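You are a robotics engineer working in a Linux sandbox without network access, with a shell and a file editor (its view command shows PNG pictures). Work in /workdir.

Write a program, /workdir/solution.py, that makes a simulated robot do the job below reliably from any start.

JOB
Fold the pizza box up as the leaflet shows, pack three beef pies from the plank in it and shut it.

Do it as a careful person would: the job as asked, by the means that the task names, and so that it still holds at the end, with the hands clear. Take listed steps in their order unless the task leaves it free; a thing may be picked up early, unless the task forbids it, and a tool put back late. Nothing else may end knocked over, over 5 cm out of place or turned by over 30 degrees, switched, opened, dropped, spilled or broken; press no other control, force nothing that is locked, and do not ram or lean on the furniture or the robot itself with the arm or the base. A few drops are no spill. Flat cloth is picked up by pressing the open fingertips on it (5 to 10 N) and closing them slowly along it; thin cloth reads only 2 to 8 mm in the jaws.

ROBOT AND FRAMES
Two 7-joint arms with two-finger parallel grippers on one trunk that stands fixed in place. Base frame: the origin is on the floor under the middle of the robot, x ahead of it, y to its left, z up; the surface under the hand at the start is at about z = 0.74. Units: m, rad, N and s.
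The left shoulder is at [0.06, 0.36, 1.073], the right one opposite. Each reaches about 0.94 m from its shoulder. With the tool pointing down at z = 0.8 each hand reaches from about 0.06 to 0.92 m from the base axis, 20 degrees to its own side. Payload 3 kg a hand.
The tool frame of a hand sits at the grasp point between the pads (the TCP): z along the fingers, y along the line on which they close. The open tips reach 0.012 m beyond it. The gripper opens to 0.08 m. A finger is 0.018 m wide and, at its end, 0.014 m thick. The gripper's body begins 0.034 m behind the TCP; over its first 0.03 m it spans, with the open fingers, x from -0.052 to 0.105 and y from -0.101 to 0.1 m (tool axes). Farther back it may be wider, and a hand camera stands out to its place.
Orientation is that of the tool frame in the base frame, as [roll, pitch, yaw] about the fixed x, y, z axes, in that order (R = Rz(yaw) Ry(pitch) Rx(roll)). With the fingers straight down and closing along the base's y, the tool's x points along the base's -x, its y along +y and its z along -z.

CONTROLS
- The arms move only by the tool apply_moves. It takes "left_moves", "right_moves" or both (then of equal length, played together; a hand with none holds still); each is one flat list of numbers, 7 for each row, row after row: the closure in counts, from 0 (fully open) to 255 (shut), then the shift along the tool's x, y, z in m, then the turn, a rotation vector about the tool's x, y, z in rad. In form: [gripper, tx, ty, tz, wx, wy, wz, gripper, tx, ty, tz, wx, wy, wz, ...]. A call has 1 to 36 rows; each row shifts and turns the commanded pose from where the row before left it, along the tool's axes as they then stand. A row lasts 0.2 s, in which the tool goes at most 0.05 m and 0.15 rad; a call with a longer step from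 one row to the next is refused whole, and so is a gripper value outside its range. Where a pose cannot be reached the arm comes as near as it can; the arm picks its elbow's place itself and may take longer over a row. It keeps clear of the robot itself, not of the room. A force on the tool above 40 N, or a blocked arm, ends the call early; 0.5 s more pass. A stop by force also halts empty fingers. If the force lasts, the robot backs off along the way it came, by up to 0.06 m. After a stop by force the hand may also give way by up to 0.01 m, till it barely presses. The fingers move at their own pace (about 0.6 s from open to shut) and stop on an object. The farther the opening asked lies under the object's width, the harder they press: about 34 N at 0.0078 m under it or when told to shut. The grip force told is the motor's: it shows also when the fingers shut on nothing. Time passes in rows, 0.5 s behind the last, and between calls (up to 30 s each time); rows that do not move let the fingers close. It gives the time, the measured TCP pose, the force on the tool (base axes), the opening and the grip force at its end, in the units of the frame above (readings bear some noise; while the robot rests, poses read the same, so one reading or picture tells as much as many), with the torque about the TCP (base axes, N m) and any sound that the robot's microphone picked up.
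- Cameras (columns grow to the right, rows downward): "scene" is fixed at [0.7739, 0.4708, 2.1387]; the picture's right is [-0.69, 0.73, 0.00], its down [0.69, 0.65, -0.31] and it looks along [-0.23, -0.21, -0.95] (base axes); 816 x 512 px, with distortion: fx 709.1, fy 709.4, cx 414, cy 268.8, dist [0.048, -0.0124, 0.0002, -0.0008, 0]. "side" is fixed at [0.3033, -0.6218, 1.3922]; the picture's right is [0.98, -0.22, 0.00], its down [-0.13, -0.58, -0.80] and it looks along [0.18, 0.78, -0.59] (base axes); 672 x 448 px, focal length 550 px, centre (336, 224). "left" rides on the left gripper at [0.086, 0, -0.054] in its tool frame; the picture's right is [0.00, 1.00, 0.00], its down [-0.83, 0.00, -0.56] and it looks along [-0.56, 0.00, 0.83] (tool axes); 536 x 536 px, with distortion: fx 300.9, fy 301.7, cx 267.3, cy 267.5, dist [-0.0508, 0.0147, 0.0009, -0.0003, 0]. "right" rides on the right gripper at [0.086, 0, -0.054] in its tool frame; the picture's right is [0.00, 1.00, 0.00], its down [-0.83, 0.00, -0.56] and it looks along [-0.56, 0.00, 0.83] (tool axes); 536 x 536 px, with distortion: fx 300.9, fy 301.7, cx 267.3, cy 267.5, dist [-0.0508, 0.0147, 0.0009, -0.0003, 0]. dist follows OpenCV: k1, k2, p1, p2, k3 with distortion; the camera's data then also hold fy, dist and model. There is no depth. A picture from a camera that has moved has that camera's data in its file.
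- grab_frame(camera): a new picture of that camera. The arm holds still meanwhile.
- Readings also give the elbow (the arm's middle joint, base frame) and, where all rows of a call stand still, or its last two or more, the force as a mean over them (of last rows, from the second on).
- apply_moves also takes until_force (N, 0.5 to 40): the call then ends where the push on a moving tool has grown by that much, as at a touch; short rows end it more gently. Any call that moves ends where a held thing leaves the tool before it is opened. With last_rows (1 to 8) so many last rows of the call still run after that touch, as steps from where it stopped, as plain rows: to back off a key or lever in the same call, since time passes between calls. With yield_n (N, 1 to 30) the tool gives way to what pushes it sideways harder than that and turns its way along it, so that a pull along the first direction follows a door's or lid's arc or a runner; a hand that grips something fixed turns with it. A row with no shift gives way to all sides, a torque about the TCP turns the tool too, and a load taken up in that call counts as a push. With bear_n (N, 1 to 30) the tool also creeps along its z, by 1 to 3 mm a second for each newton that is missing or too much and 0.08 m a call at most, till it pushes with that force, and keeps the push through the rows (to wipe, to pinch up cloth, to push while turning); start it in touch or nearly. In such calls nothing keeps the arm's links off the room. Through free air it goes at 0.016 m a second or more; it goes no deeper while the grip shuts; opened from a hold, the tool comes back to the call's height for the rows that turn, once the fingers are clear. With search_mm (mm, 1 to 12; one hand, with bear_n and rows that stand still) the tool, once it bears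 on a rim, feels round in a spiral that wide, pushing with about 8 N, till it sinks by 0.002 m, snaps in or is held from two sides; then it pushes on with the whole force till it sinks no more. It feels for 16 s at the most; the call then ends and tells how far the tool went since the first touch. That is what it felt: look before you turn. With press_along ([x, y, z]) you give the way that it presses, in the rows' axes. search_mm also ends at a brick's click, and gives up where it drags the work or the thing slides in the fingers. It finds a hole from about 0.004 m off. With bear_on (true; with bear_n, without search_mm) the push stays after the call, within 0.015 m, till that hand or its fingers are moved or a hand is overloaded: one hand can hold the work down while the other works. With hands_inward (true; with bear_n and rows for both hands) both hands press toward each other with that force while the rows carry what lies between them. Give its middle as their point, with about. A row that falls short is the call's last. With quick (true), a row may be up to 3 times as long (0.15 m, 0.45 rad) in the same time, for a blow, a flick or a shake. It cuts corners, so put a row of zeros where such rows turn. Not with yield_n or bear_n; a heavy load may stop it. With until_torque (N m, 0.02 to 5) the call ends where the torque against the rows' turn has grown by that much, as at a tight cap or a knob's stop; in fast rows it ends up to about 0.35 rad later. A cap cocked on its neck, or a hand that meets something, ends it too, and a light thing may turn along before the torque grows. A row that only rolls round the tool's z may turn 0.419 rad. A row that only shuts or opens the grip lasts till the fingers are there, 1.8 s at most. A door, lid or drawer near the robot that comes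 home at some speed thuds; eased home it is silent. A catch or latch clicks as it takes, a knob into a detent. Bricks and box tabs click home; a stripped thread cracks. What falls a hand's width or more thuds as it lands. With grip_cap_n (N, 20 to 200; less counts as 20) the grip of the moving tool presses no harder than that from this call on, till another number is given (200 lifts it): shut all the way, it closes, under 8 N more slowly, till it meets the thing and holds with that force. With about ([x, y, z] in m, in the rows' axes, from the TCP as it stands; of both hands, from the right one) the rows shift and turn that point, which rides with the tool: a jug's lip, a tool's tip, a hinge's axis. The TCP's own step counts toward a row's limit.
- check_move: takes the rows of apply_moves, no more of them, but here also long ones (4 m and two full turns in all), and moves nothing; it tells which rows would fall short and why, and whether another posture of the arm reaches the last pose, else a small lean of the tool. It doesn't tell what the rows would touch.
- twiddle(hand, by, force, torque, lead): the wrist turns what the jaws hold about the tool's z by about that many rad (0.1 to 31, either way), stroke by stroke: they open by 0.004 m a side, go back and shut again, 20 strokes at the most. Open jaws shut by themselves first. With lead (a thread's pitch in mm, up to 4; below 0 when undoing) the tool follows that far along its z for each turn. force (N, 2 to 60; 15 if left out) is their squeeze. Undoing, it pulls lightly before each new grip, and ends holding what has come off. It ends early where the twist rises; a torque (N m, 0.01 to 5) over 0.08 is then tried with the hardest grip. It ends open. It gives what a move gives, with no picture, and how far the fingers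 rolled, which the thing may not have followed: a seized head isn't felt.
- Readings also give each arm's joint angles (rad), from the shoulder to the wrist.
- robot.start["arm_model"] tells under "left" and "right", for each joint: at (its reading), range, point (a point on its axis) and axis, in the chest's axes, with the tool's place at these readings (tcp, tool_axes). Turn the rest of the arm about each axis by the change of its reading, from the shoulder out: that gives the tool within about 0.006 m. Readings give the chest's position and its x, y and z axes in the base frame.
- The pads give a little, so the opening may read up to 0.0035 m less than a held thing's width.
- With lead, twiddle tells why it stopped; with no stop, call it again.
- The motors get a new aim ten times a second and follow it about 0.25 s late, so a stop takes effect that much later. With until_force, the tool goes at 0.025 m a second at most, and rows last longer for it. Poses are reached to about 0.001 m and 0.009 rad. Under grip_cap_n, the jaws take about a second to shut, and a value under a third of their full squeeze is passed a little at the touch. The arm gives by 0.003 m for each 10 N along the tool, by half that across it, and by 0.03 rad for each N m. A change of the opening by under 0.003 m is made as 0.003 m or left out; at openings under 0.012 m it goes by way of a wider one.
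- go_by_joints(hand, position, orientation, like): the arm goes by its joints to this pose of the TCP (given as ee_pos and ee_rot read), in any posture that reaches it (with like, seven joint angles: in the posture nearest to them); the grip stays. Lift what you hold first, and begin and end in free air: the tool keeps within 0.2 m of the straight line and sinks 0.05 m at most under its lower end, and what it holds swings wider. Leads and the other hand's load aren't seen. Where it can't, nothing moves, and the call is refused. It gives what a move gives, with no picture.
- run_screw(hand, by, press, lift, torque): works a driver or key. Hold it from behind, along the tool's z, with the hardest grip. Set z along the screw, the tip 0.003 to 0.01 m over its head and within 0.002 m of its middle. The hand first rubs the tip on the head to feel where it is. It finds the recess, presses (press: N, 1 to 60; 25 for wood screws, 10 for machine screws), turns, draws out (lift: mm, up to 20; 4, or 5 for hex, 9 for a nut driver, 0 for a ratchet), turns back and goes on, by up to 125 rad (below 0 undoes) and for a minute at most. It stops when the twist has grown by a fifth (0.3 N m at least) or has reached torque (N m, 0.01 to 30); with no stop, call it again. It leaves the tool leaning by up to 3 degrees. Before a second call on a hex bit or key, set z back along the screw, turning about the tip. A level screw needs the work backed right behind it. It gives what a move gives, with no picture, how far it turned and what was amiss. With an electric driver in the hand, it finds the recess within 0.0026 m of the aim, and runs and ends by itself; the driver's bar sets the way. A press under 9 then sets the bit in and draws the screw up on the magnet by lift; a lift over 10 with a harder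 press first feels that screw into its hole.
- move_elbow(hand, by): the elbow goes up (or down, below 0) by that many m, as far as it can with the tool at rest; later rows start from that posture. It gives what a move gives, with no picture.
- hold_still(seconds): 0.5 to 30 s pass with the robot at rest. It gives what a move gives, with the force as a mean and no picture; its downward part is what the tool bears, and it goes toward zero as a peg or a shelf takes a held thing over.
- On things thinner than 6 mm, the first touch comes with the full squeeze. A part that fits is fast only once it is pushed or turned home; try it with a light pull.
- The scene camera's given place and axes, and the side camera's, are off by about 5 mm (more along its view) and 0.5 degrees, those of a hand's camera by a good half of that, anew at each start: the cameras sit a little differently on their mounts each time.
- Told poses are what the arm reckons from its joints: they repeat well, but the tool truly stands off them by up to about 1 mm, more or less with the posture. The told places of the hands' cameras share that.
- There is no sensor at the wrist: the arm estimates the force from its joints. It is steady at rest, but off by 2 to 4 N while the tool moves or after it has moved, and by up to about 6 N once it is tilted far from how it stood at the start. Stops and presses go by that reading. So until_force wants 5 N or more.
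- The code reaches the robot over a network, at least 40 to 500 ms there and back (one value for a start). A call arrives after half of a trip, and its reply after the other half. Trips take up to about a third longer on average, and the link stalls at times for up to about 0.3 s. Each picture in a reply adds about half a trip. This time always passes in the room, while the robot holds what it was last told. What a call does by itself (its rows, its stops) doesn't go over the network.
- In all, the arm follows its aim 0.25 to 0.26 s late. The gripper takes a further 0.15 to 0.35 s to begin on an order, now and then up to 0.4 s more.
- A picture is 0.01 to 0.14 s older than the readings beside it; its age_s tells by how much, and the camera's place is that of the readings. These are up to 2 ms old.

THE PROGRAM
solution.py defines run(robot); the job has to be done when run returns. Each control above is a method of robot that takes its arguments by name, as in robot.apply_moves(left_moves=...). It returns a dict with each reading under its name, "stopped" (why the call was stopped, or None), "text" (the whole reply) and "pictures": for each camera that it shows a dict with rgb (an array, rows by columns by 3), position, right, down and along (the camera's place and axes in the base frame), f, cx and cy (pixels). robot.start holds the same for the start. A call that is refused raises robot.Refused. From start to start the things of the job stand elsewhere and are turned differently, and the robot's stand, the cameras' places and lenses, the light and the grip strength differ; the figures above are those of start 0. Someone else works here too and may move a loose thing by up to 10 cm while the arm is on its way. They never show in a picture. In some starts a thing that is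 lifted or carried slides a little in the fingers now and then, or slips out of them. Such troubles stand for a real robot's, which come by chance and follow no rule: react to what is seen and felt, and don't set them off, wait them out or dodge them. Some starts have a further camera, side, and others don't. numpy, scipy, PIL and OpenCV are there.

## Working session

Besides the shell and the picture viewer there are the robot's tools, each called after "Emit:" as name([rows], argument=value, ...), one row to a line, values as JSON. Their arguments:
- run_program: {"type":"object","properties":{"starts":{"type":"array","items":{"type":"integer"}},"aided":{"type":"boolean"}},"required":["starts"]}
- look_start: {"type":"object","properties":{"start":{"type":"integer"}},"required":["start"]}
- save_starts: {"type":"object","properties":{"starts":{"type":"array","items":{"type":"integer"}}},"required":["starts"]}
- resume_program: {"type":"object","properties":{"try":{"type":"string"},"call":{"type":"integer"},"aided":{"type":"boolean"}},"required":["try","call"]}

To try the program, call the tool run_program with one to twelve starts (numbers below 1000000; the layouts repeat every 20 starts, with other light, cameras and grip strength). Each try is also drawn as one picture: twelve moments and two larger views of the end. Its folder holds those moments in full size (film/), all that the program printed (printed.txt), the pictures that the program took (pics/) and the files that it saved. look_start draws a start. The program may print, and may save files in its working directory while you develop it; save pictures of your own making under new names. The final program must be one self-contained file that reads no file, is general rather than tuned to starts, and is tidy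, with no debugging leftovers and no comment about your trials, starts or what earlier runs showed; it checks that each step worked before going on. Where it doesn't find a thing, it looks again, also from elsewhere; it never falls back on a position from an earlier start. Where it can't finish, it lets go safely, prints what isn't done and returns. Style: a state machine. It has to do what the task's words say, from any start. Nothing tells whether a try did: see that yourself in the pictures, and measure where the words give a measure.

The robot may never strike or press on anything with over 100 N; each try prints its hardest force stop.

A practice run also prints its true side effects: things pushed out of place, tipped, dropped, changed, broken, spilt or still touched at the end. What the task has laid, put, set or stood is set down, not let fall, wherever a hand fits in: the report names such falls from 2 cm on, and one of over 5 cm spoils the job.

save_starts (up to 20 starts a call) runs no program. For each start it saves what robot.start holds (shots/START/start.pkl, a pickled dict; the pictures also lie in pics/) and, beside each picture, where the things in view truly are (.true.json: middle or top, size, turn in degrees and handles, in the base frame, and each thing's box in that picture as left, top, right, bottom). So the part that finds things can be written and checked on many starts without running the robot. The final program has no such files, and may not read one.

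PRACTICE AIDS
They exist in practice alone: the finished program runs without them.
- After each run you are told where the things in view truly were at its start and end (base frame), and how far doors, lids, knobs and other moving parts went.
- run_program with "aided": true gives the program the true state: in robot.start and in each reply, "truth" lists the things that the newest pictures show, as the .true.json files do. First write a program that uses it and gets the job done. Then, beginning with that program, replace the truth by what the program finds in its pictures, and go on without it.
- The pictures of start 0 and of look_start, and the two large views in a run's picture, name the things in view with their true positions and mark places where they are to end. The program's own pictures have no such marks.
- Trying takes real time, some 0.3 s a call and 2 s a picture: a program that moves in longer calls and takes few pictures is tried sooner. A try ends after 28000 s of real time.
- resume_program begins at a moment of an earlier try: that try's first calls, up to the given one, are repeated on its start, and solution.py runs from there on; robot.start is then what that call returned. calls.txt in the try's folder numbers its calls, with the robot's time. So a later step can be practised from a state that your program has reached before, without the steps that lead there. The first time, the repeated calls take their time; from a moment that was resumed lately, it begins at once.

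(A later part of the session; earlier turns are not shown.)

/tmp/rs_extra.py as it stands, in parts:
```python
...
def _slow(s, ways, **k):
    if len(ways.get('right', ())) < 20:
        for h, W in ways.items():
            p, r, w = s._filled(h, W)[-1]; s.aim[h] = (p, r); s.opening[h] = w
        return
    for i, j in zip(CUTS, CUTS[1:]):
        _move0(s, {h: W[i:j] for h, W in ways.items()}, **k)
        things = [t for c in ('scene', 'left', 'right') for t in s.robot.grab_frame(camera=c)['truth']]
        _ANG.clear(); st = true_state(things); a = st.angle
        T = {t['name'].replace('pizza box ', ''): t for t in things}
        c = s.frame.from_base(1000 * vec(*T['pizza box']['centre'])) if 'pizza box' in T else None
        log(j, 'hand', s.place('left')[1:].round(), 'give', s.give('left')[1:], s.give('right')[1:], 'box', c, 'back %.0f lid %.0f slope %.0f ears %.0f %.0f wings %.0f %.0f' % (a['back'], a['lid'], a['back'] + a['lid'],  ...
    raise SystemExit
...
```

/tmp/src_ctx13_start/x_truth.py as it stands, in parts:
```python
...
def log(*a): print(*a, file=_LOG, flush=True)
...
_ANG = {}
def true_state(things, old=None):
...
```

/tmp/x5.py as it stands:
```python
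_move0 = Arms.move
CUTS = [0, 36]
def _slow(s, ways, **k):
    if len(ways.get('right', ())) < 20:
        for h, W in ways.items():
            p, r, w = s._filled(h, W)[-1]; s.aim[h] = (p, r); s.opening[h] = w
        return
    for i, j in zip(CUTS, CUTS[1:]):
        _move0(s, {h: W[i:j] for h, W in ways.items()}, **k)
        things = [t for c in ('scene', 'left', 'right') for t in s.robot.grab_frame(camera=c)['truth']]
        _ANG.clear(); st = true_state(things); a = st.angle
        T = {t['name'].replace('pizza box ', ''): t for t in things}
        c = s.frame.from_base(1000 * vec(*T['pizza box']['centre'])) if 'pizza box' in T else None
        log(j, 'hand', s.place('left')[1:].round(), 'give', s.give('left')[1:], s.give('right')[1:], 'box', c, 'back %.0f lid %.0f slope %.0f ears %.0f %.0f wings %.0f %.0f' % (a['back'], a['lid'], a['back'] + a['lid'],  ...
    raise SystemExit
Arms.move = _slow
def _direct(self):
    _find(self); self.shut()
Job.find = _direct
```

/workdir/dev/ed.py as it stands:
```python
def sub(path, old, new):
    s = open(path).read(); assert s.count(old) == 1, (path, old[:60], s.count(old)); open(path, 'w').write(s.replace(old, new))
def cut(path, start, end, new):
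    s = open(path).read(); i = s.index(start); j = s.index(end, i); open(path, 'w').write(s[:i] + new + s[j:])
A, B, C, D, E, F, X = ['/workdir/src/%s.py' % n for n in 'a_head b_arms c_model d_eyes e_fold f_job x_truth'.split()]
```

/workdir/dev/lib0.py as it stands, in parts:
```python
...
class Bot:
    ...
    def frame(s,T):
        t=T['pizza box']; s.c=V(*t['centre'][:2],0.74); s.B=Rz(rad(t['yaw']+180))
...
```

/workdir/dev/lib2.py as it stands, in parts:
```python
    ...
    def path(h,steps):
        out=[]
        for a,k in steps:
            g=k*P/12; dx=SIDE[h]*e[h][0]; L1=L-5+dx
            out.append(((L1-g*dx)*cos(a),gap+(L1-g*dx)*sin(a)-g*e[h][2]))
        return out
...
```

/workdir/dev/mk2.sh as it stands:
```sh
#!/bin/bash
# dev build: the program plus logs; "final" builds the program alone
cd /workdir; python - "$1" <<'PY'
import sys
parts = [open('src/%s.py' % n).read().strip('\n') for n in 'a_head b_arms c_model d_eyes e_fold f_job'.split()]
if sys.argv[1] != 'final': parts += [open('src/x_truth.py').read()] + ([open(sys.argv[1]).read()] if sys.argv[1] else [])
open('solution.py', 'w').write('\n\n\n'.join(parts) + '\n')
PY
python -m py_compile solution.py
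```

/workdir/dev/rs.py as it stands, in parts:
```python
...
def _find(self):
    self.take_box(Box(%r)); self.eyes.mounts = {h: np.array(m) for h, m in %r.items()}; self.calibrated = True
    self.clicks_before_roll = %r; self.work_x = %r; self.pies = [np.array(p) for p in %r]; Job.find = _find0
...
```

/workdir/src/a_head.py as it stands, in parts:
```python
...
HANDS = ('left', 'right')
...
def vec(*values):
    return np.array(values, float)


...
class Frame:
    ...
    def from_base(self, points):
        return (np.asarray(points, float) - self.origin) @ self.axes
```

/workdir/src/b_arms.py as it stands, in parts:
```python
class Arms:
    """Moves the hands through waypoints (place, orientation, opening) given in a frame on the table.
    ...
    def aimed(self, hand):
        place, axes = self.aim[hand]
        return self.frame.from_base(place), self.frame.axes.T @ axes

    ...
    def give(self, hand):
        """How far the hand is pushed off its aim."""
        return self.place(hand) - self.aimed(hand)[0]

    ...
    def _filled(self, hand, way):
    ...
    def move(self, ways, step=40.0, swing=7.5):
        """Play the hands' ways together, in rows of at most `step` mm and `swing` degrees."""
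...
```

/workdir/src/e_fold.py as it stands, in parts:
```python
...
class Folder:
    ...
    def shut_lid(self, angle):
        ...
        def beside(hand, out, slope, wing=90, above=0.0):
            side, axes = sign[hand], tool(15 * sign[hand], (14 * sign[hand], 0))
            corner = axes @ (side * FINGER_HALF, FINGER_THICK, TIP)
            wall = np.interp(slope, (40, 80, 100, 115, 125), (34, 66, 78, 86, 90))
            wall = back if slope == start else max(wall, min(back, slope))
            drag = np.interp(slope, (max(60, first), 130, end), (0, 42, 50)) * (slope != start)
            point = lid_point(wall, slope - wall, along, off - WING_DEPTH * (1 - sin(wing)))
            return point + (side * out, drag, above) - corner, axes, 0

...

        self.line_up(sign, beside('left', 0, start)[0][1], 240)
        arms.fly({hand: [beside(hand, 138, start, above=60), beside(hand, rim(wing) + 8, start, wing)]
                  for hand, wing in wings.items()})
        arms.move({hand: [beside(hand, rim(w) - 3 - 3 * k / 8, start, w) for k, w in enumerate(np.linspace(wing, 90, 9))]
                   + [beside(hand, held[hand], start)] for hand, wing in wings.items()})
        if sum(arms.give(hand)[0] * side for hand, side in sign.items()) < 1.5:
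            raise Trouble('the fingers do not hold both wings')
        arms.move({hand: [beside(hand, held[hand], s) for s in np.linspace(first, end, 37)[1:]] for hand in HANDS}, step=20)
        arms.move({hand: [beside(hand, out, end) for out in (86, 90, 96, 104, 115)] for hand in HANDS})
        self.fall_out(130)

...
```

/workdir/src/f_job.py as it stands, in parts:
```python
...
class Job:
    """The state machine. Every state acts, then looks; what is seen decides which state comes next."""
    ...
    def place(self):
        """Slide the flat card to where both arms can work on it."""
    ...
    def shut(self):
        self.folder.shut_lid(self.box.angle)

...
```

```bash
cd /workdir; cut -c1-200 runs/121_start40/log.txt; cut -c1-220 runs/121_start40/trace.txt
```

```text
36 hand [94. 73.] give [0.3 1.3] [-0.5  0.3] box [ 1.8 67.   1. ] back 0 lid 100 slope 100 ears 172 172 wings 97 97 lid at [ 3.9 23.  82. ]
756 _slow/shut_lid l[-98 94 73] e[0.1 0.3 1.3] F[-3 2 4] w0.0 g15 r[98 93 72] e[1.9 -0.5 0.3] F[2 -0 1] w0.0 g21 elb 22 -34 y275 q3 0.1 0.2 fS=89 fW=97 nS=89 nW=97 fBe=172 flap=100 nBe=172 top=80 lid=100 inner=99 front=9
```

```bash
cd /workdir; sed -i 's/^CUTS = .*/CUTS = [0, 14, 16, 18, 20, 22, 24, 28, 36]/' /tmp/x5.py; python dev/rs.py 117_start40 pack:2 /tmp/x5.py
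```

```text
call 306 [441. -21.   1.  90.  80.  99.  35.   7. 102.  89.  44.  90.  88.  89.
  40.  90.  90.]
```

Emit:
resume_program(try="117_start40", call=311, aided=true)

```text
start 40: the program ran to its end; ended at 814 s after 61 calls; force stops 1, the hardest at 52 N; side effects: pz box lid is still touched; pz box flap is still touched; pz box right dust is still touched; pz box left dust is still touched; picture: runs/122_start40/film.png
truly, at the start (base frame, m): pizza box middle [0.433, 0.145, 0.741], turned -157.0 degrees; beef pie middle [0.491, 0.568, 0.766], turned 44.0 degrees; pizza box inside top [0.434, 0.143, 0.743], turned -157.0 degrees; beef pie middle [0.628, 0.427, 0.766], turned 124.0 degrees; beef pie middle [0.568, 0.506, 0.766], turned 84.0 degrees; pizza box back wall middle [0.48, 0.034, 0.741], turned to -0.0 degrees (shut 90.0, open 0.0); pizza box left back ear middle [0.586, 0.079, 0.741], turned to 0.0 degrees (shut 90.0, open 0.0); plank middle [0.564, 0.502, 0.746], turned -136.0 degrees; pizza box left side middle [0.54, 0.19, 0.741], turned to 0.0 degrees (shut 90.0, open 0.0); pizza box right back ear middle [0.374, -0.011, 0.741], turned to 0.0 degrees (shut 90.0, open 0.0); pizza box right side middle [0.327, 0.1, 0.741], turned to 0.0 degrees (shut 90.0, open 0.0); pizza box lid middle [0.525, -0.073, 0.741], turned to 0.0 degrees (shut 90.0, open 0.0); pizza box left lid wing middle [0.624, -0.035, 0.741], turned to 0.0 degrees (shut 90.0, open 0.0); pizza box front wall middle [0.386, 0.256, 0.741], turned to -0.0 degrees (shut 90.0, open 0.0); pizza box right lid wing middle [0.429, -0.117, 0.741], turned to 0.0 degrees (shut 90.0, open 0.0); pizza box inner wall middle [0.365, 0.306, 0.741], turned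 to 0.0 degrees (shut 90.0, open 0.0)
truly, at the end (base frame, m): pizza box middle [0.439, 0.044, 0.741], turned -178.0 degrees; beef pie middle [0.396, 0.073, 0.757], turned 38.0 degrees; pizza box inside top [0.439, 0.043, 0.743], turned -178.0 degrees; beef pie middle [0.482, 0.075, 0.757], turned -5.0 degrees; beef pie middle [0.441, 0.016, 0.757], turned -44.0 degrees; pizza box left lid wing middle [0.529, 0.013, 0.846], turned to 83.6 degrees (shut 90.0, open 0.0); pizza box right lid wing middle [0.356, 0.007, 0.846], turned to 99.5 degrees (shut 90.0, open 0.0); pizza box left side middle [0.531, 0.048, 0.766], turned to 88.5 degrees (shut 90.0, open 0.0); pizza box lid flap middle [0.438, 0.066, 0.909], turned to 100.9 degrees (shut 90.0, open 0.0); pizza box right side middle [0.348, 0.041, 0.766], turned to 90.6 degrees (shut 90.0, open 0.0); pizza box lid middle [0.441, -0.006, 0.856], turned to 58.8 degrees (shut 90.0, open 0.0); pizza box left back ear middle [0.53, -0.019, 0.766], turned to 171.9 degrees (shut 90.0, open 0.0); pizza box left front ear middle [0.498, 0.14, 0.766], turned to 89.9 degrees (shut 90.0, open 0.0); pizza box right back ear middle [0.364, -0.029, 0.765], turned to 148.9 degrees (shut 90.0, open 0.0); pizza box wall top middle [0.435, 0.138, 0.79], turned to 79.7 degrees (shut 90.0, open 0.0); pizza box inner wall middle [0.436, 0.134, 0.767], turned to 99.3 degrees (shut 90.0, open 0.0)
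truly, parts that move: pizza box back wall turns from 90 (shut) to 0 (open) degrees: -0 at the start, -0 to 61.6 on the way, 59.9 at the end; pizza box left back ear turns from 90 (shut) to 0 (open) degrees: 0 at the start, 0 to 171.9 on the way, 171.9 at the end; pizza box left side turns from 90 (shut) to 0 (open) degrees: 0 at the start, 0 to 89.1 on the way, 88.5 at the end; pizza box right back ear turns from 90 (shut) to 0 (open) degrees: 0 at the start, 0 to 148.9 on the way, 148.9 at the end; pizza box right side turns from 90 (shut) to 0 (open) degrees: 0 at the start, 0 to 90.8 on the way, 90.6 at the end; pizza box lid turns from 90 (shut) to 0 (open) degrees: 0 at the start, 0 to 60.8 on the way, 58.8 at the end; pizza box left lid wing turns from 90 (shut) to 0 (open) degrees: 0 at the start, 0 to 96.4 on the way, 83.6 at the end; pizza box front wall turns from 90 (shut) to 0 (open) degrees: -0 at the start, -0 to -0 on the way, -0 at the end
While finding the box: stopped in row 5 (left hand): the force on the tool passed its limit at 52 N (the readings are from after the stop); the commanded pose is now the measured one
While finding the pies: the box is not to be seen
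While finding the box: the box is not to be seen
While finding the box: the box is not to be seen
While finding the box: the box is not to be seen
```

```bash
cd /workdir; cut -c1-200 runs/122_start40/log.txt
```

```text
14 hand [-82. 206.] give [-0.8 -0.5] [-0.8 -0. ] box [-4.2 71.1  2. ] back 62 lid 10 slope 72 ears 90 90 wings 96 101 lid at [ -0.9 -76.  133. ]
16 hand [-57. 205.] give [-1.1  1.7] [-0.8  2. ] box [-4.2 72.1  1. ] back 60 lid 21 slope 82 ears 90 90 wings 95 102 lid at [ -1.6 -61.9 134. ]
18 hand [-32. 199.] give [-1.2  0.9] [-1.4  1.6] box [-3.2 72.1  1. ] back 56 lid 36 slope 92 ears 90 90 wings 94 103 lid at [ -1.3 -47.9 133. ]
20 hand [ -8. 191.] give [-0.9  0.7] [-1.4  1.5] box [-3.2 72.1  1. ] back 56 lid 46 slope 102 ears 90 90 wings 93 103 lid at [ -1.1 -33.9 131. ]
22 hand [ 14. 180.] give [-0.6  0.2] [-0.7  1.4] box [-3.2 71.1  1. ] back 57 lid 54 slope 111 ears 90 90 wings 92 104 lid at [ -1.8 -18.9 127. ]
24 hand [ 35. 169.] give [-0.4  0.2] [-0.7  1.3] box [-3.2 71.1  1. ] back 60 lid 59 slope 119 ears 90 90 wings 92 104 lid at [ -1.5  -3.9 123. ]
28 hand [ 61. 151.] give [-2.9 10.6] [-1.2  3.3] box [-2.2 71.1  1. ] back 0 lid 61 slope 61 ears 155 127 wings 90 104 lid at [ -1.2  15.1 117. ]
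STOP 776 _slow/shut_lid l[-96 73 135] e[0 0 0] F[-3 -2 12] w0.0 g0 r[100 79 115] e[0 0 0] F[6 -0 -2] w0.0 g21 elb 4 -31 y302 q3 0.2 0.2 fW=83 nW=101 nS=91 fBe=152 nBe=126
    stopped in row 5 (left hand): the force on the tool passed its limit at 52 N (the readings are from after the 
  TROUBLE stopped in row 5 (left hand): the force on the tool passed its limit at 52 N (th
find          t=776 box 437 47 2.0 front=90 top=80 inner=99 back=95 lid=7 flap=100 fS=89 fW=44 fFe=90 fBe=88 nS=89 nW=42 nFe=90 nBe=28 !TRUE [-0.7 -9.6 -0.2] fBe=156 nBe=132 front=0 back=0 lid=59 fW=8
find          t=776 box 437 46 1.9  !TRUE [-0.7 -9.8 -0.3] fBe=159 nBe=135 front=0 back=0 lid=59 fW=84 nW=100
find_pies     t=776 NOT SEEN
  TROUBLE the box is not to be seen
search        t=776 box 440 49 91.7  !TRUE [ 2.3 -5.9 89.6] fBe=162 nBe=138 front=0 back=0 lid=59 fW=84 nW=100
find          t=776 NOT SEEN
  TROUBLE the box is not to be seen
search        t=776 box 439 46 1.8  !TRUE [ 0.7 -7.9 -0.4] fBe=168 nBe=143 front=0 back=0 lid=59 fW=84 nW=100
find          t=776 NOT SEEN
  TROUBLE the box is not to be seen
search        t=776 box 441 47 91.7  !TRUE [ 2.3 -5.9 89.5] fBe=170 nBe=147 front=0 back=0 lid=59 fW=84 nW=100
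find          t=776 NOT SEEN
  TROUBLE the box is not to be seen
```

```bash
cd /workdir; python - <<'EOF'
import sys; sys.path.insert(0,'dev')
from ed import *
sub(E, "wall = np.interp(slope, (40, 80, 100, 115, 125), (34, 66, 78, 86, 90))", "wall = np.interp(slope, (40, 55, 65, 78, 90, 105, 125), (34, 45, 50, 56, 62, 73, 90))")
sub(E, "drag = np.interp(slope, (max(60, first), 130, end), (0, 42, 50)) * (slope != start)", "drag = np.interp(slope, (95, 140, end), (0, 40, 45)) * (slope != start)")
EOF
sed -i 's/^CUTS = .*/CUTS = [0, 14, 18, 22, 26, 30, 36]/' /tmp/x5.py; sed -i 's/    _find(self); self.shut()/    _find(self)\n    try: self.shut()\n    finally: raise SystemExit/' /tmp/x5.py; python dev/rs.py 117_start40 pack:2 /tmp/x5.py
```

```text
call 306 [441. -21.   1.  90.  80.  99.  35.   7. 102.  89.  44.  90.  88.  89.
  40.  90.  90.]
```

Emit:
resume_program(try="117_start40", call=311, aided=true)

```text
start 40: the program ran to its end; ended at 773 s after 24 calls; force stops 0; side effects: pz box right dust is still touched; pz box left dust is still touched; picture: runs/123_start40/film.png
truly, at the start (base frame, m): pizza box middle [0.433, 0.145, 0.741], turned -157.0 degrees; beef pie middle [0.491, 0.568, 0.766], turned 44.0 degrees; pizza box inside top [0.434, 0.143, 0.743], turned -157.0 degrees; beef pie middle [0.628, 0.427, 0.766], turned 124.0 degrees; beef pie middle [0.568, 0.506, 0.766], turned 84.0 degrees; pizza box back wall middle [0.48, 0.034, 0.741], turned to -0.0 degrees (shut 90.0, open 0.0); pizza box left back ear middle [0.586, 0.079, 0.741], turned to 0.0 degrees (shut 90.0, open 0.0); plank middle [0.564, 0.502, 0.746], turned -136.0 degrees; pizza box left side middle [0.54, 0.19, 0.741], turned to 0.0 degrees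 (shut 90.0, open 0.0); pizza box right back ear middle [0.374, -0.011, 0.741], turned to 0.0 degrees (shut 90.0, open 0.0); pizza box right side middle [0.327, 0.1, 0.741], turned to 0.0 degrees (shut 90.0, open 0.0); pizza box lid middle [0.525, -0.073, 0.741], turned to 0.0 degrees (shut 90.0, open 0.0); pizza box left lid wing middle [0.624, -0.035, 0.741], turned to 0.0 degrees (shut 90.0, open 0.0); pizza box front wall middle [0.386, 0.256, 0.741], turned to -0.0 degrees (shut 90.0, open 0.0); pizza box right lid wing middle [0.429, -0.117, 0.741], turned to 0.0 degrees (shut 90.0, open 0.0); pizza box inner wall middle [0.365, 0.306, 0.741], turned to 0.0 degrees (shut 90.0, open 0.0)
truly, at the end (base frame, m): pizza box middle [0.442, 0.024, 0.744], turned -176.0 degrees; beef pie middle [0.398, 0.05, 0.76], turned 40.0 degrees; pizza box inside top [0.443, 0.022, 0.745], turned -176.0 degrees; beef pie middle [0.484, 0.056, 0.758], turned -2.0 degrees; beef pie middle [0.445, -0.005, 0.759], turned -41.0 degrees; pizza box left lid wing middle [0.529, 0.028, 0.798], turned to 95.4 degrees (shut 90.0, open 0.0); pizza box right lid wing middle [0.36, 0.015, 0.802], turned to 97.7 degrees (shut 90.0, open 0.0); pizza box left side middle [0.535, 0.031, 0.766], turned to 88.6 degrees (shut 90.0, open 0.0); pizza box right side middle [0.351, 0.016, 0.77], turned to 88.7 degrees (shut 90.0, open 0.0); pizza box right front ear middle [0.373, 0.112, 0.77], turned to 89.6 degrees (shut 90.0, open 0.0); pizza box lid flap middle [0.438, 0.103, 0.822], turned to 99.6 degrees (shut 90.0, open 0.0); pizza box wall top middle [0.436, 0.117, 0.792], turned to 80.0 degrees (shut 90.0, open 0.0); pizza box lid middle [0.445, 0.013, 0.817], turned to 76.8 degrees (shut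 90.0, open 0.0); pizza box inner wall middle [0.436, 0.113, 0.769], turned to 99.0 degrees (shut 90.0, open 0.0); pizza box front wall middle [0.436, 0.12, 0.768], turned to 89.5 degrees (shut 90.0, open 0.0); pizza box left back ear middle [0.515, -0.065, 0.767], turned to 89.4 degrees (shut 90.0, open 0.0)
truly, parts that move: pizza box back wall turns from 90 (shut) to 0 (open) degrees: -0 at the start, -0 to 61.2 on the way, 61.2 at the end; pizza box left back ear turns from 90 (shut) to 0 (open) degrees: 0 at the start, 0 to 90 on the way, 89.4 at the end; pizza box left side turns from 90 (shut) to 0 (open) degrees: 0 at the start, 0 to 88.6 on the way, 88.6 at the end; pizza box right back ear turns from 90 (shut) to 0 (open) degrees: 0 at the start, 0 to 90.2 on the way, 90.2 at the end; pizza box right side turns from 90 (shut) to 0 (open) degrees: 0 at the start, 0 to 88.8 on the way, 88.7 at the end; pizza box lid turns from 90 (shut) to 0 (open) degrees: 0 at the start, 0 to 76.8 on the way, 76.8 at the end; pizza box left lid wing turns from 90 (shut) to 0 (open) degrees: 0 at the start, 0 to 96.4 on the way, 95.4 at the end; pizza box front wall turns from 90 (shut) to 0 (open) degrees: -0 at the start, -0 to 89.5 on the way, 89.5 at the end
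```

```bash
cd /workdir; cut -c1-200 runs/123_start40/log.txt
```

```text
14 hand [-107.  203.] give [-0.9  0.1] [-0.6  0.5] box [-3.6 50.1  1. ] back 60 lid 11 slope 71 ears 90 90 wings 96 101 lid at [  -1.3 -100.   130. ]
18 hand [-57. 197.] give [-1.   1.2] [-1.   1.8] box [-3.6 50.1  1. ] back 54 lid 38 slope 92 ears 90 90 wings 94 103 lid at [ -1.8 -72.9 132. ]
22 hand [ -3. 181.] give [-0.4  0.8] [-0.8  1.6] box [-2.6 50.1  1. ] back 61 lid 50 slope 112 ears 90 90 wings 93 102 lid at [ -1.1 -36.9 129. ]
26 hand [ 42. 155.] give [0.3 0.3] [-0.3  1.4] box [-2.6 49.1  1. ] back 0 lid 54 slope 54 ears 90 90 wings 92 104 lid at [ -1.5  -2.9 119. ]
30 hand [ 71. 125.] give [0.6 0.4] [-0.9  1.8] box [-0.6 48.1  2. ] back 0 lid 61 slope 61 ears 90 0 wings 93 101 lid at [ -0.1  18.  104. ]
36 hand [89. 71.] give [ 0.6 -0.2] [-0.3  2. ] box [ 1.4 45.   4. ] back 0 lid 77 slope 77 ears 89 0 wings 95 98 lid at [ 4.1 34.  77. ]
```

```bash
cd /workdir; sed -i 's/^CUTS = .*/CUTS = [0, 2, 4, 6, 8, 10, 12, 14, 16, 20]/' /tmp/x5.py; sed -i "s/'back %.0f lid %.0f slope/'back %.1f lid %.1f slope/" /tmp/x5.py; python dev/rs.py 117_start40 pack:2 /tmp/x5.py
```

```text
call 306 [441. -21.   1.  90.  80.  99.  35.   7. 102.  89.  44.  90.  88.  89.
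  40.  90.  90.]
```

Emit:
resume_program(try="117_start40", call=311, aided=true)

```text
start 40: the program ran to its end; ended at 778 s after 36 calls; force stops 0; side effects: pz box right dust is still touched; pz box left dust is still touched; picture: runs/124_start40/film.png
truly, at the start (base frame, m): pizza box middle [0.433, 0.145, 0.741], turned -157.0 degrees; beef pie middle [0.491, 0.568, 0.766], turned 44.0 degrees; pizza box inside top [0.434, 0.143, 0.743], turned -157.0 degrees; beef pie middle [0.628, 0.427, 0.766], turned 124.0 degrees; beef pie middle [0.568, 0.506, 0.766], turned 84.0 degrees; pizza box back wall middle [0.48, 0.034, 0.741], turned to -0.0 degrees (shut 90.0, open 0.0); pizza box left back ear middle [0.586, 0.079, 0.741], turned to 0.0 degrees (shut 90.0, open 0.0); plank middle [0.564, 0.502, 0.746], turned -136.0 degrees; pizza box left side middle [0.54, 0.19, 0.741], turned to 0.0 degrees (shut 90.0, open 0.0); pizza box right back ear middle [0.374, -0.011, 0.741], turned to 0.0 degrees (shut 90.0, open 0.0); pizza box right side middle [0.327, 0.1, 0.741], turned to 0.0 degrees (shut 90.0, open 0.0); pizza box lid middle [0.525, -0.073, 0.741], turned to 0.0 degrees (shut 90.0, open 0.0); pizza box left lid wing middle [0.624, -0.035, 0.741], turned to 0.0 degrees (shut 90.0, open 0.0); pizza box front wall middle [0.386, 0.256, 0.741], turned to -0.0 degrees (shut 90.0, open 0.0); pizza box right lid wing middle [0.429, -0.117, 0.741], turned to 0.0 degrees (shut 90.0, open 0.0); pizza box inner wall middle [0.365, 0.306, 0.741], turned to 0.0 degrees (shut 90.0, open 0.0)
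truly, at the end (base frame, m): pizza box middle [0.438, -0.013, 0.741], turned -178.0 degrees; beef pie middle [0.395, 0.015, 0.757], turned 38.0 degrees; pizza box inside top [0.438, -0.015, 0.743], turned -178.0 degrees; beef pie middle [0.481, 0.017, 0.757], turned -5.0 degrees; beef pie middle [0.44, -0.042, 0.757], turned -44.0 degrees; pizza box left lid wing middle [0.527, -0.061, 0.872], turned to 92.2 degrees (shut 90.0, open 0.0); pizza box right lid wing middle [0.358, -0.068, 0.873], turned to 104.3 degrees (shut 90.0, open 0.0); pizza box lid flap middle [0.439, -0.035, 0.952], turned to 99.6 degrees (shut 90.0, open 0.0); pizza box lid middle [0.441, -0.083, 0.876], turned to 24.3 degrees (shut 90.0, open 0.0); pizza box right side middle [0.346, -0.017, 0.766], turned to 88.7 degrees (shut 90.0, open 0.0); pizza box left side middle [0.53, -0.01, 0.766], turned to 88.6 degrees (shut 90.0, open 0.0); pizza box right back ear middle [0.377, -0.109, 0.766], turned to 90.2 degrees (shut 90.0, open 0.0); pizza box left back ear middle [0.507, -0.104, 0.766], turned to 89.9 degrees (shut 90.0, open 0.0); pizza box back wall middle [0.442, -0.112, 0.766], turned to 85.4 degrees (shut 90.0, open 0.0); pizza box right front ear middle [0.372, 0.078, 0.766], turned to 89.6 degrees (shut 90.0, open 0.0); pizza box wall top middle [0.435, 0.08, 0.79], turned to 80.0 degrees (shut 90.0, open 0.0)
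truly, parts that move: pizza box back wall turns from 90 (shut) to 0 (open) degrees: -0 at the start, -0 to 85.4 on the way, 85.4 at the end; pizza box left back ear turns from 90 (shut) to 0 (open) degrees: 0 at the start, 0 to 90 on the way, 89.9 at the end; pizza box left side turns from 90 (shut) to 0 (open) degrees: 0 at the start, 0 to 88.6 on the way, 88.6 at the end; pizza box right back ear turns from 90 (shut) to 0 (open) degrees: 0 at the start, 0 to 90.2 on the way, 90.2 at the end; pizza box right side turns from 90 (shut) to 0 (open) degrees: 0 at the start, 0 to 88.8 on the way, 88.7 at the end; pizza box lid turns from 90 (shut) to 0 (open) degrees: 0 at the start, 0 to 25.9 on the way, 24.3 at the end; pizza box left lid wing turns from 90 (shut) to 0 (open) degrees: 0 at the start, 0 to 96.5 on the way, 92.2 at the end; pizza box front wall turns from 90 (shut) to 0 (open) degrees: -0 at the start, -0 to -0 on the way, -0 at the end
```

```bash
cd /workdir; cut -c1-200 runs/124_start40/log.txt
```

```text
2 hand [-227.  170.] give [-1.   0.6] [-1.1 -0.3] box [-5.5  1.1  1. ] back 41.6 lid 5.8 slope 47 ears 90 90 wings 96 100 lid at [  -2. -193.  101.]
4 hand [-208.  182.] give [-0.7  0.4] [-0.3 -0.1] box [-5.4  2.1  1. ] back 46.9 lid 7.0 slope 54 ears 90 90 wings 96 101 lid at [  -1.8 -181.   111. ]
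6 hand [-189.  190.] give [-1.1  0.1] [-1.2  0.1] box [-4.4  4.1  1. ] back 51.4 lid 8.2 slope 60 ears 90 90 wings 96 102 lid at [  -1.6 -169.   118. ]
8 hand [-170.  198.] give [-1.2  0.8] [-0.7  0.5] box [-5.4  5.1  1. ] back 54.7 lid 11.3 slope 66 ears 90 90 wings 96 103 lid at [  -1.3 -157.   124. ]
10 hand [-149.  202.] give [-0.7  1.1] [-1.3  0.9] box [-4.3  7.1  1. ] back 57.6 lid 14.7 slope 72 ears 90 90 wings 96 103 lid at [  -1.1 -143.   129. ]
12 hand [-128.  204.] give [-0.7  0.9] [-0.9  1.5] box [-4.3  7.1  1. ] back 59.7 lid 19.7 slope 79 ears 90 90 wings 96 103 lid at [  -1.9 -130.9  133. ]
14 hand [-108.  204.] give [-1.1  1.7] [-0.6  2. ] box [-4.3  7.1  1. ] back 63.4 lid 22.6 slope 86 ears 90 90 wings 95 103 lid at [  -1.6 -117.   136. ]
16 hand [-84. 202.] give [-0.3  1.1] [-0.4  2.1] box [-4.3  7.1  1. ] back 67.8 lid 25.9 slope 94 ears 90 90 wings 94 103 lid at [  -1.3 -102.   137. ]
20 hand [-29. 189.] give [-0.4  0.1] [-0.8  1. ] box [-3.3  8.1  1. ] back 85.4 lid 24.3 slope 110 ears 90 90 wings 92 104 lid at [ -1.6 -61.9 136. ]
```

```bash
cd /workdir; cat > /tmp/x6.py <<'EOF'
_move0 = Arms.move; _play1 = Arms._play
def _skip(s, ways, **k):
    if len(ways.get('right', ())) < 12:
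        for h, W in ways.items():
            p, r, w = s._filled(h, W)[-1]; s.aim[h] = (p, r); s.opening[h] = w
        return
    _move0(s, ways, **k)
    if s.aimed('left')[0][2] < 90: raise SystemExit
def _pl(s, chains):
    _play1(s, chains)
    things = [t for c in ('scene',) for t in s.robot.grab_frame(camera=c)['truth']]
    _ANG.clear(); st = true_state(things); a = st.angle
    T = {t['name'].replace('pizza box ', ''): t for t in things}
    c = s.frame.from_base(1000 * vec(*T['pizza box']['centre'])) if 'pizza box' in T else None
    log('hand', s.place('left')[1:].round(), 'give', s.give('left')[1:], s.give('right')[1:], 'box', c, 'back %.1f lid %.1f slope %.0f ears %.0f %.0f wings %.0f %.0f' % (a['back'], a['lid'], a['back'] + a['lid'], a['far back ear'], a['near back ear'], a['far wing'], a['near wing']))
Arms.move = _skip; Arms._play = _pl
def _direct(self):
    _find(self)
    try: self.shut()
    finally: raise SystemExit
Job.find = _direct
EOF
python - <<'EOF'
import sys; sys.path.insert(0,'dev')
from ed import *
sub(E, "        arms.move({hand: [beside(hand, held[hand], s) for s in np.linspace(first, end, 37)[1:]] for hand in HANDS}, step=20)\n",
"        for slopes, step in ((np.linspace(first, 100, 18), 3), (np.linspace(100, end, 19), 8)):\n            arms.move({hand: [beside(hand, held[hand], slope) for slope in slopes[1:]] for hand in HANDS}, step=step)\n")
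EOF
python dev/rs.py 117_start40 pack:2 /tmp/x6.py
```

```text
call 306 [441. -21.   1.  90.  80.  99.  35.   7. 102.  89.  44.  90.  88.  89.
  40.  90.  90.]
```

Emit:
resume_program(try="117_start40", call=311, aided=true)

```text
start 40: the program ran to its end; ended at 774 s after 6 calls; force stops 0; side effects: pz box right dust is still touched; pz box left dust is still touched; picture: runs/125_start40/film.png
truly, at the start (base frame, m): pizza box middle [0.433, 0.145, 0.741], turned -157.0 degrees; beef pie middle [0.491, 0.568, 0.766], turned 44.0 degrees; pizza box inside top [0.434, 0.143, 0.743], turned -157.0 degrees; beef pie middle [0.628, 0.427, 0.766], turned 124.0 degrees; beef pie middle [0.568, 0.506, 0.766], turned 84.0 degrees; pizza box back wall middle [0.48, 0.034, 0.741], turned to -0.0 degrees (shut 90.0, open 0.0); pizza box left back ear middle [0.586, 0.079, 0.741], turned to 0.0 degrees (shut 90.0, open 0.0); plank middle [0.564, 0.502, 0.746], turned -136.0 degrees; pizza box left side middle [0.54, 0.19, 0.741], turned to 0.0 degrees (shut 90.0, open 0.0); pizza box right back ear middle [0.374, -0.011, 0.741], turned to 0.0 degrees (shut 90.0, open 0.0); pizza box right side middle [0.327, 0.1, 0.741], turned to 0.0 degrees (shut 90.0, open 0.0); pizza box lid middle [0.525, -0.073, 0.741], turned to 0.0 degrees (shut 90.0, open 0.0); pizza box left lid wing middle [0.624, -0.035, 0.741], turned to 0.0 degrees (shut 90.0, open 0.0); pizza box front wall middle [0.386, 0.256, 0.741], turned to -0.0 degrees (shut 90.0, open 0.0); pizza box right lid wing middle [0.429, -0.117, 0.741], turned to 0.0 degrees (shut 90.0, open 0.0); pizza box inner wall middle [0.365, 0.306, 0.741], turned to 0.0 degrees (shut 90.0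, open 0.0)
truly, at the end (base frame, m): pizza box middle [0.442, 0.018, 0.745], turned -175.0 degrees; beef pie middle [0.398, 0.047, 0.762], turned 41.0 degrees; pizza box inside top [0.442, 0.016, 0.746], turned -175.0 degrees; beef pie middle [0.483, 0.053, 0.759], turned -2.0 degrees; beef pie middle [0.445, -0.009, 0.76], turned -41.0 degrees; pizza box left lid wing middle [0.529, 0.026, 0.796], turned to 93.3 degrees (shut 90.0, open 0.0); pizza box right lid wing middle [0.36, 0.011, 0.803], turned to 99.3 degrees (shut 90.0, open 0.0); pizza box left side middle [0.534, 0.026, 0.766], turned to 88.6 degrees (shut 90.0, open 0.0); pizza box right side middle [0.351, 0.01, 0.772], turned to 88.7 degrees (shut 90.0, open 0.0); pizza box lid flap middle [0.438, 0.1, 0.821], turned to 99.6 degrees (shut 90.0, open 0.0); pizza box wall top middle [0.436, 0.111, 0.793], turned to 80.0 degrees (shut 90.0, open 0.0); pizza box inner wall middle [0.435, 0.107, 0.77], turned to 99.0 degrees (shut 90.0, open 0.0); pizza box lid middle [0.445, 0.01, 0.817], turned to 74.3 degrees (shut 90.0, open 0.0); pizza box front wall middle [0.434, 0.114, 0.769], turned to 89.5 degrees (shut 90.0, open 0.0); pizza box left back ear middle [0.516, -0.07, 0.767], turned to 90.1 degrees (shut 90.0, open 0.0); pizza box right back ear middle [0.386, -0.081, 0.771], turned to 90.2 degrees (shut 90.0, open 0.0)
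truly, parts that move: pizza box back wall turns from 90 (shut) to 0 (open) degrees: -0 at the start, -0 to 66.2 on the way, 66.2 at the end; pizza box left back ear turns from 90 (shut) to 0 (open) degrees: 0 at the start, 0 to 90.1 on the way, 90.1 at the end; pizza box left side turns from 90 (shut) to 0 (open) degrees: 0 at the start, 0 to 88.6 on the way, 88.6 at the end; pizza box right back ear turns from 90 (shut) to 0 (open) degrees: 0 at the start, 0 to 90.2 on the way, 90.2 at the end; pizza box right side turns from 90 (shut) to 0 (open) degrees: 0 at the start, 0 to 88.8 on the way, 88.7 at the end; pizza box lid turns from 90 (shut) to 0 (open) degrees: 0 at the start, 0 to 74.3 on the way, 74.3 at the end; pizza box left lid wing turns from 90 (shut) to 0 (open) degrees: 0 at the start, 0 to 96.4 on the way, 93.3 at the end; pizza box front wall turns from 90 (shut) to 0 (open) degrees: -0 at the start, -0 to 89.5 on the way, 89.5 at the end
```

```bash
cd /workdir; cut -c1-200 runs/125_start40/log.txt; for s in 32 37 41 48; do echo == $s; grep -B1 -A4 STOP runs/117_start$s/log.txt | cut -c1-230; done
```

```text
hand [-160.  200.] give [-1.3  0.3] [-1.4  0.3] box [-4.3  9.1  1. ] back 56.8 lid 10.7 slope 68 ears 90 90 wings 95 102
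hand [-72. 199.] give [-1.3 -0.3] [-1.3  0.3] box [-4.3 12.1  1. ] back 66.2 lid 30.8 slope 97 ears 90 90 wings 93 104
hand [88. 71.] give [-0.6 -0.6] [-1.5  0.9] box [ 1.2 39.   5. ] back 0.0 lid 74.3 slope 74 ears 90 90 wings 93 99
== 32
back_ears     t=163 box 436 -21 0.4 fS=75 fBe=90 nS=74 nBe=92
STOP 192 fold_ears/ears l[-46 105 36] e[0 0 0] F[-1 -0 1] w0.0 g22 elb 26 -0 y261 q3 0.1 -0.0 nFe=97 nS=89
    stopped in row 12 (right hand): the force on the tool passed its limit at 40 N (the readings are from after th
  TROUBLE stopped in row 12 (right hand): the force on the tool passed its limit at 40 N (
front_ears    t=206 box 437 -25 0.6 fS=77 fFe=95 nS=79 nFe=53
front_ears    t=242 box 437 -26 0.6 fFe=97 nS=77 nFe=96
STOP 253 feel_table/lift_edge l[0 209 13] e[0 0 0] F[0 -0 1] w19.8 g0 elb 14 -22 y288 q3 0.0 0.1 
    stopped in row 4 (left hand): the force on the tool passed its limit at 40 N (the readings are from after the 
  TROUBLE stopped in row 4 (left hand): the force on the tool passed its limit at 40 N (th
front         t=265 box 438 -25 0.6 
front         t=302 box 438 -25 1.0 front=40 inner=29
== 37
start_wings   t=364 box 438 -35 0.3 fW=19 nW=16
STOP 383 fold_wings/wings r[-94 -296 18] e[0 0 0] F[0 2 1] w80.0 g0 elb 51 -20 y145 q3 0.3 0.4 
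    stopped in row 7 (right hand): the force on the tool passed its limit at 40 N (the readings are from after the
  TROUBLE stopped in row 7 (right hand): the force on the tool passed its limit at 40 N (t
wings         t=399 box 439 -37 -0.3 fW=43
wings         t=434 box 436 -36 1.6 nW=37
== 41
find          t=27 box 530 167 8.1 
STOP 43 table_reaches/place l[0 -0 12] e[0 0 0] F[1 -1 -0] w0.0 g0 elb 42 -6 y219 q3 0.2 -0.1 
    stopped in row 6 (left hand): the force on the tool passed its limit at 40 N (the readings are from after the 
  TROUBLE stopped in row 6 (left hand): the force on the tool passed its limit at 40 N (th
place         t=54 box 530 167 8.1 
place         t=75 box 530 167 8.1 
== 48
place         t=73 box 436 -25 -0.0 
STOP 84 feel_table/buckle l[153 0 13] e[0 0 0] F[-0 0 0] w40.0 g0 r[-152 0 13] e[0 0 0] F[1 0 1] w39.7 g0 elb 8 -30 y200 q3 0.0 0.2 
    stopped in row 6 (right hand): the force on the tool passed its limit at 40 N (the readings are from after the
  TROUBLE stopped in row 6 (right hand): the force on the tool passed its limit at 40 N (t
sides         t=96 box 436 -25 -0.0 
place         t=118 box 435 -38 0.1 
```

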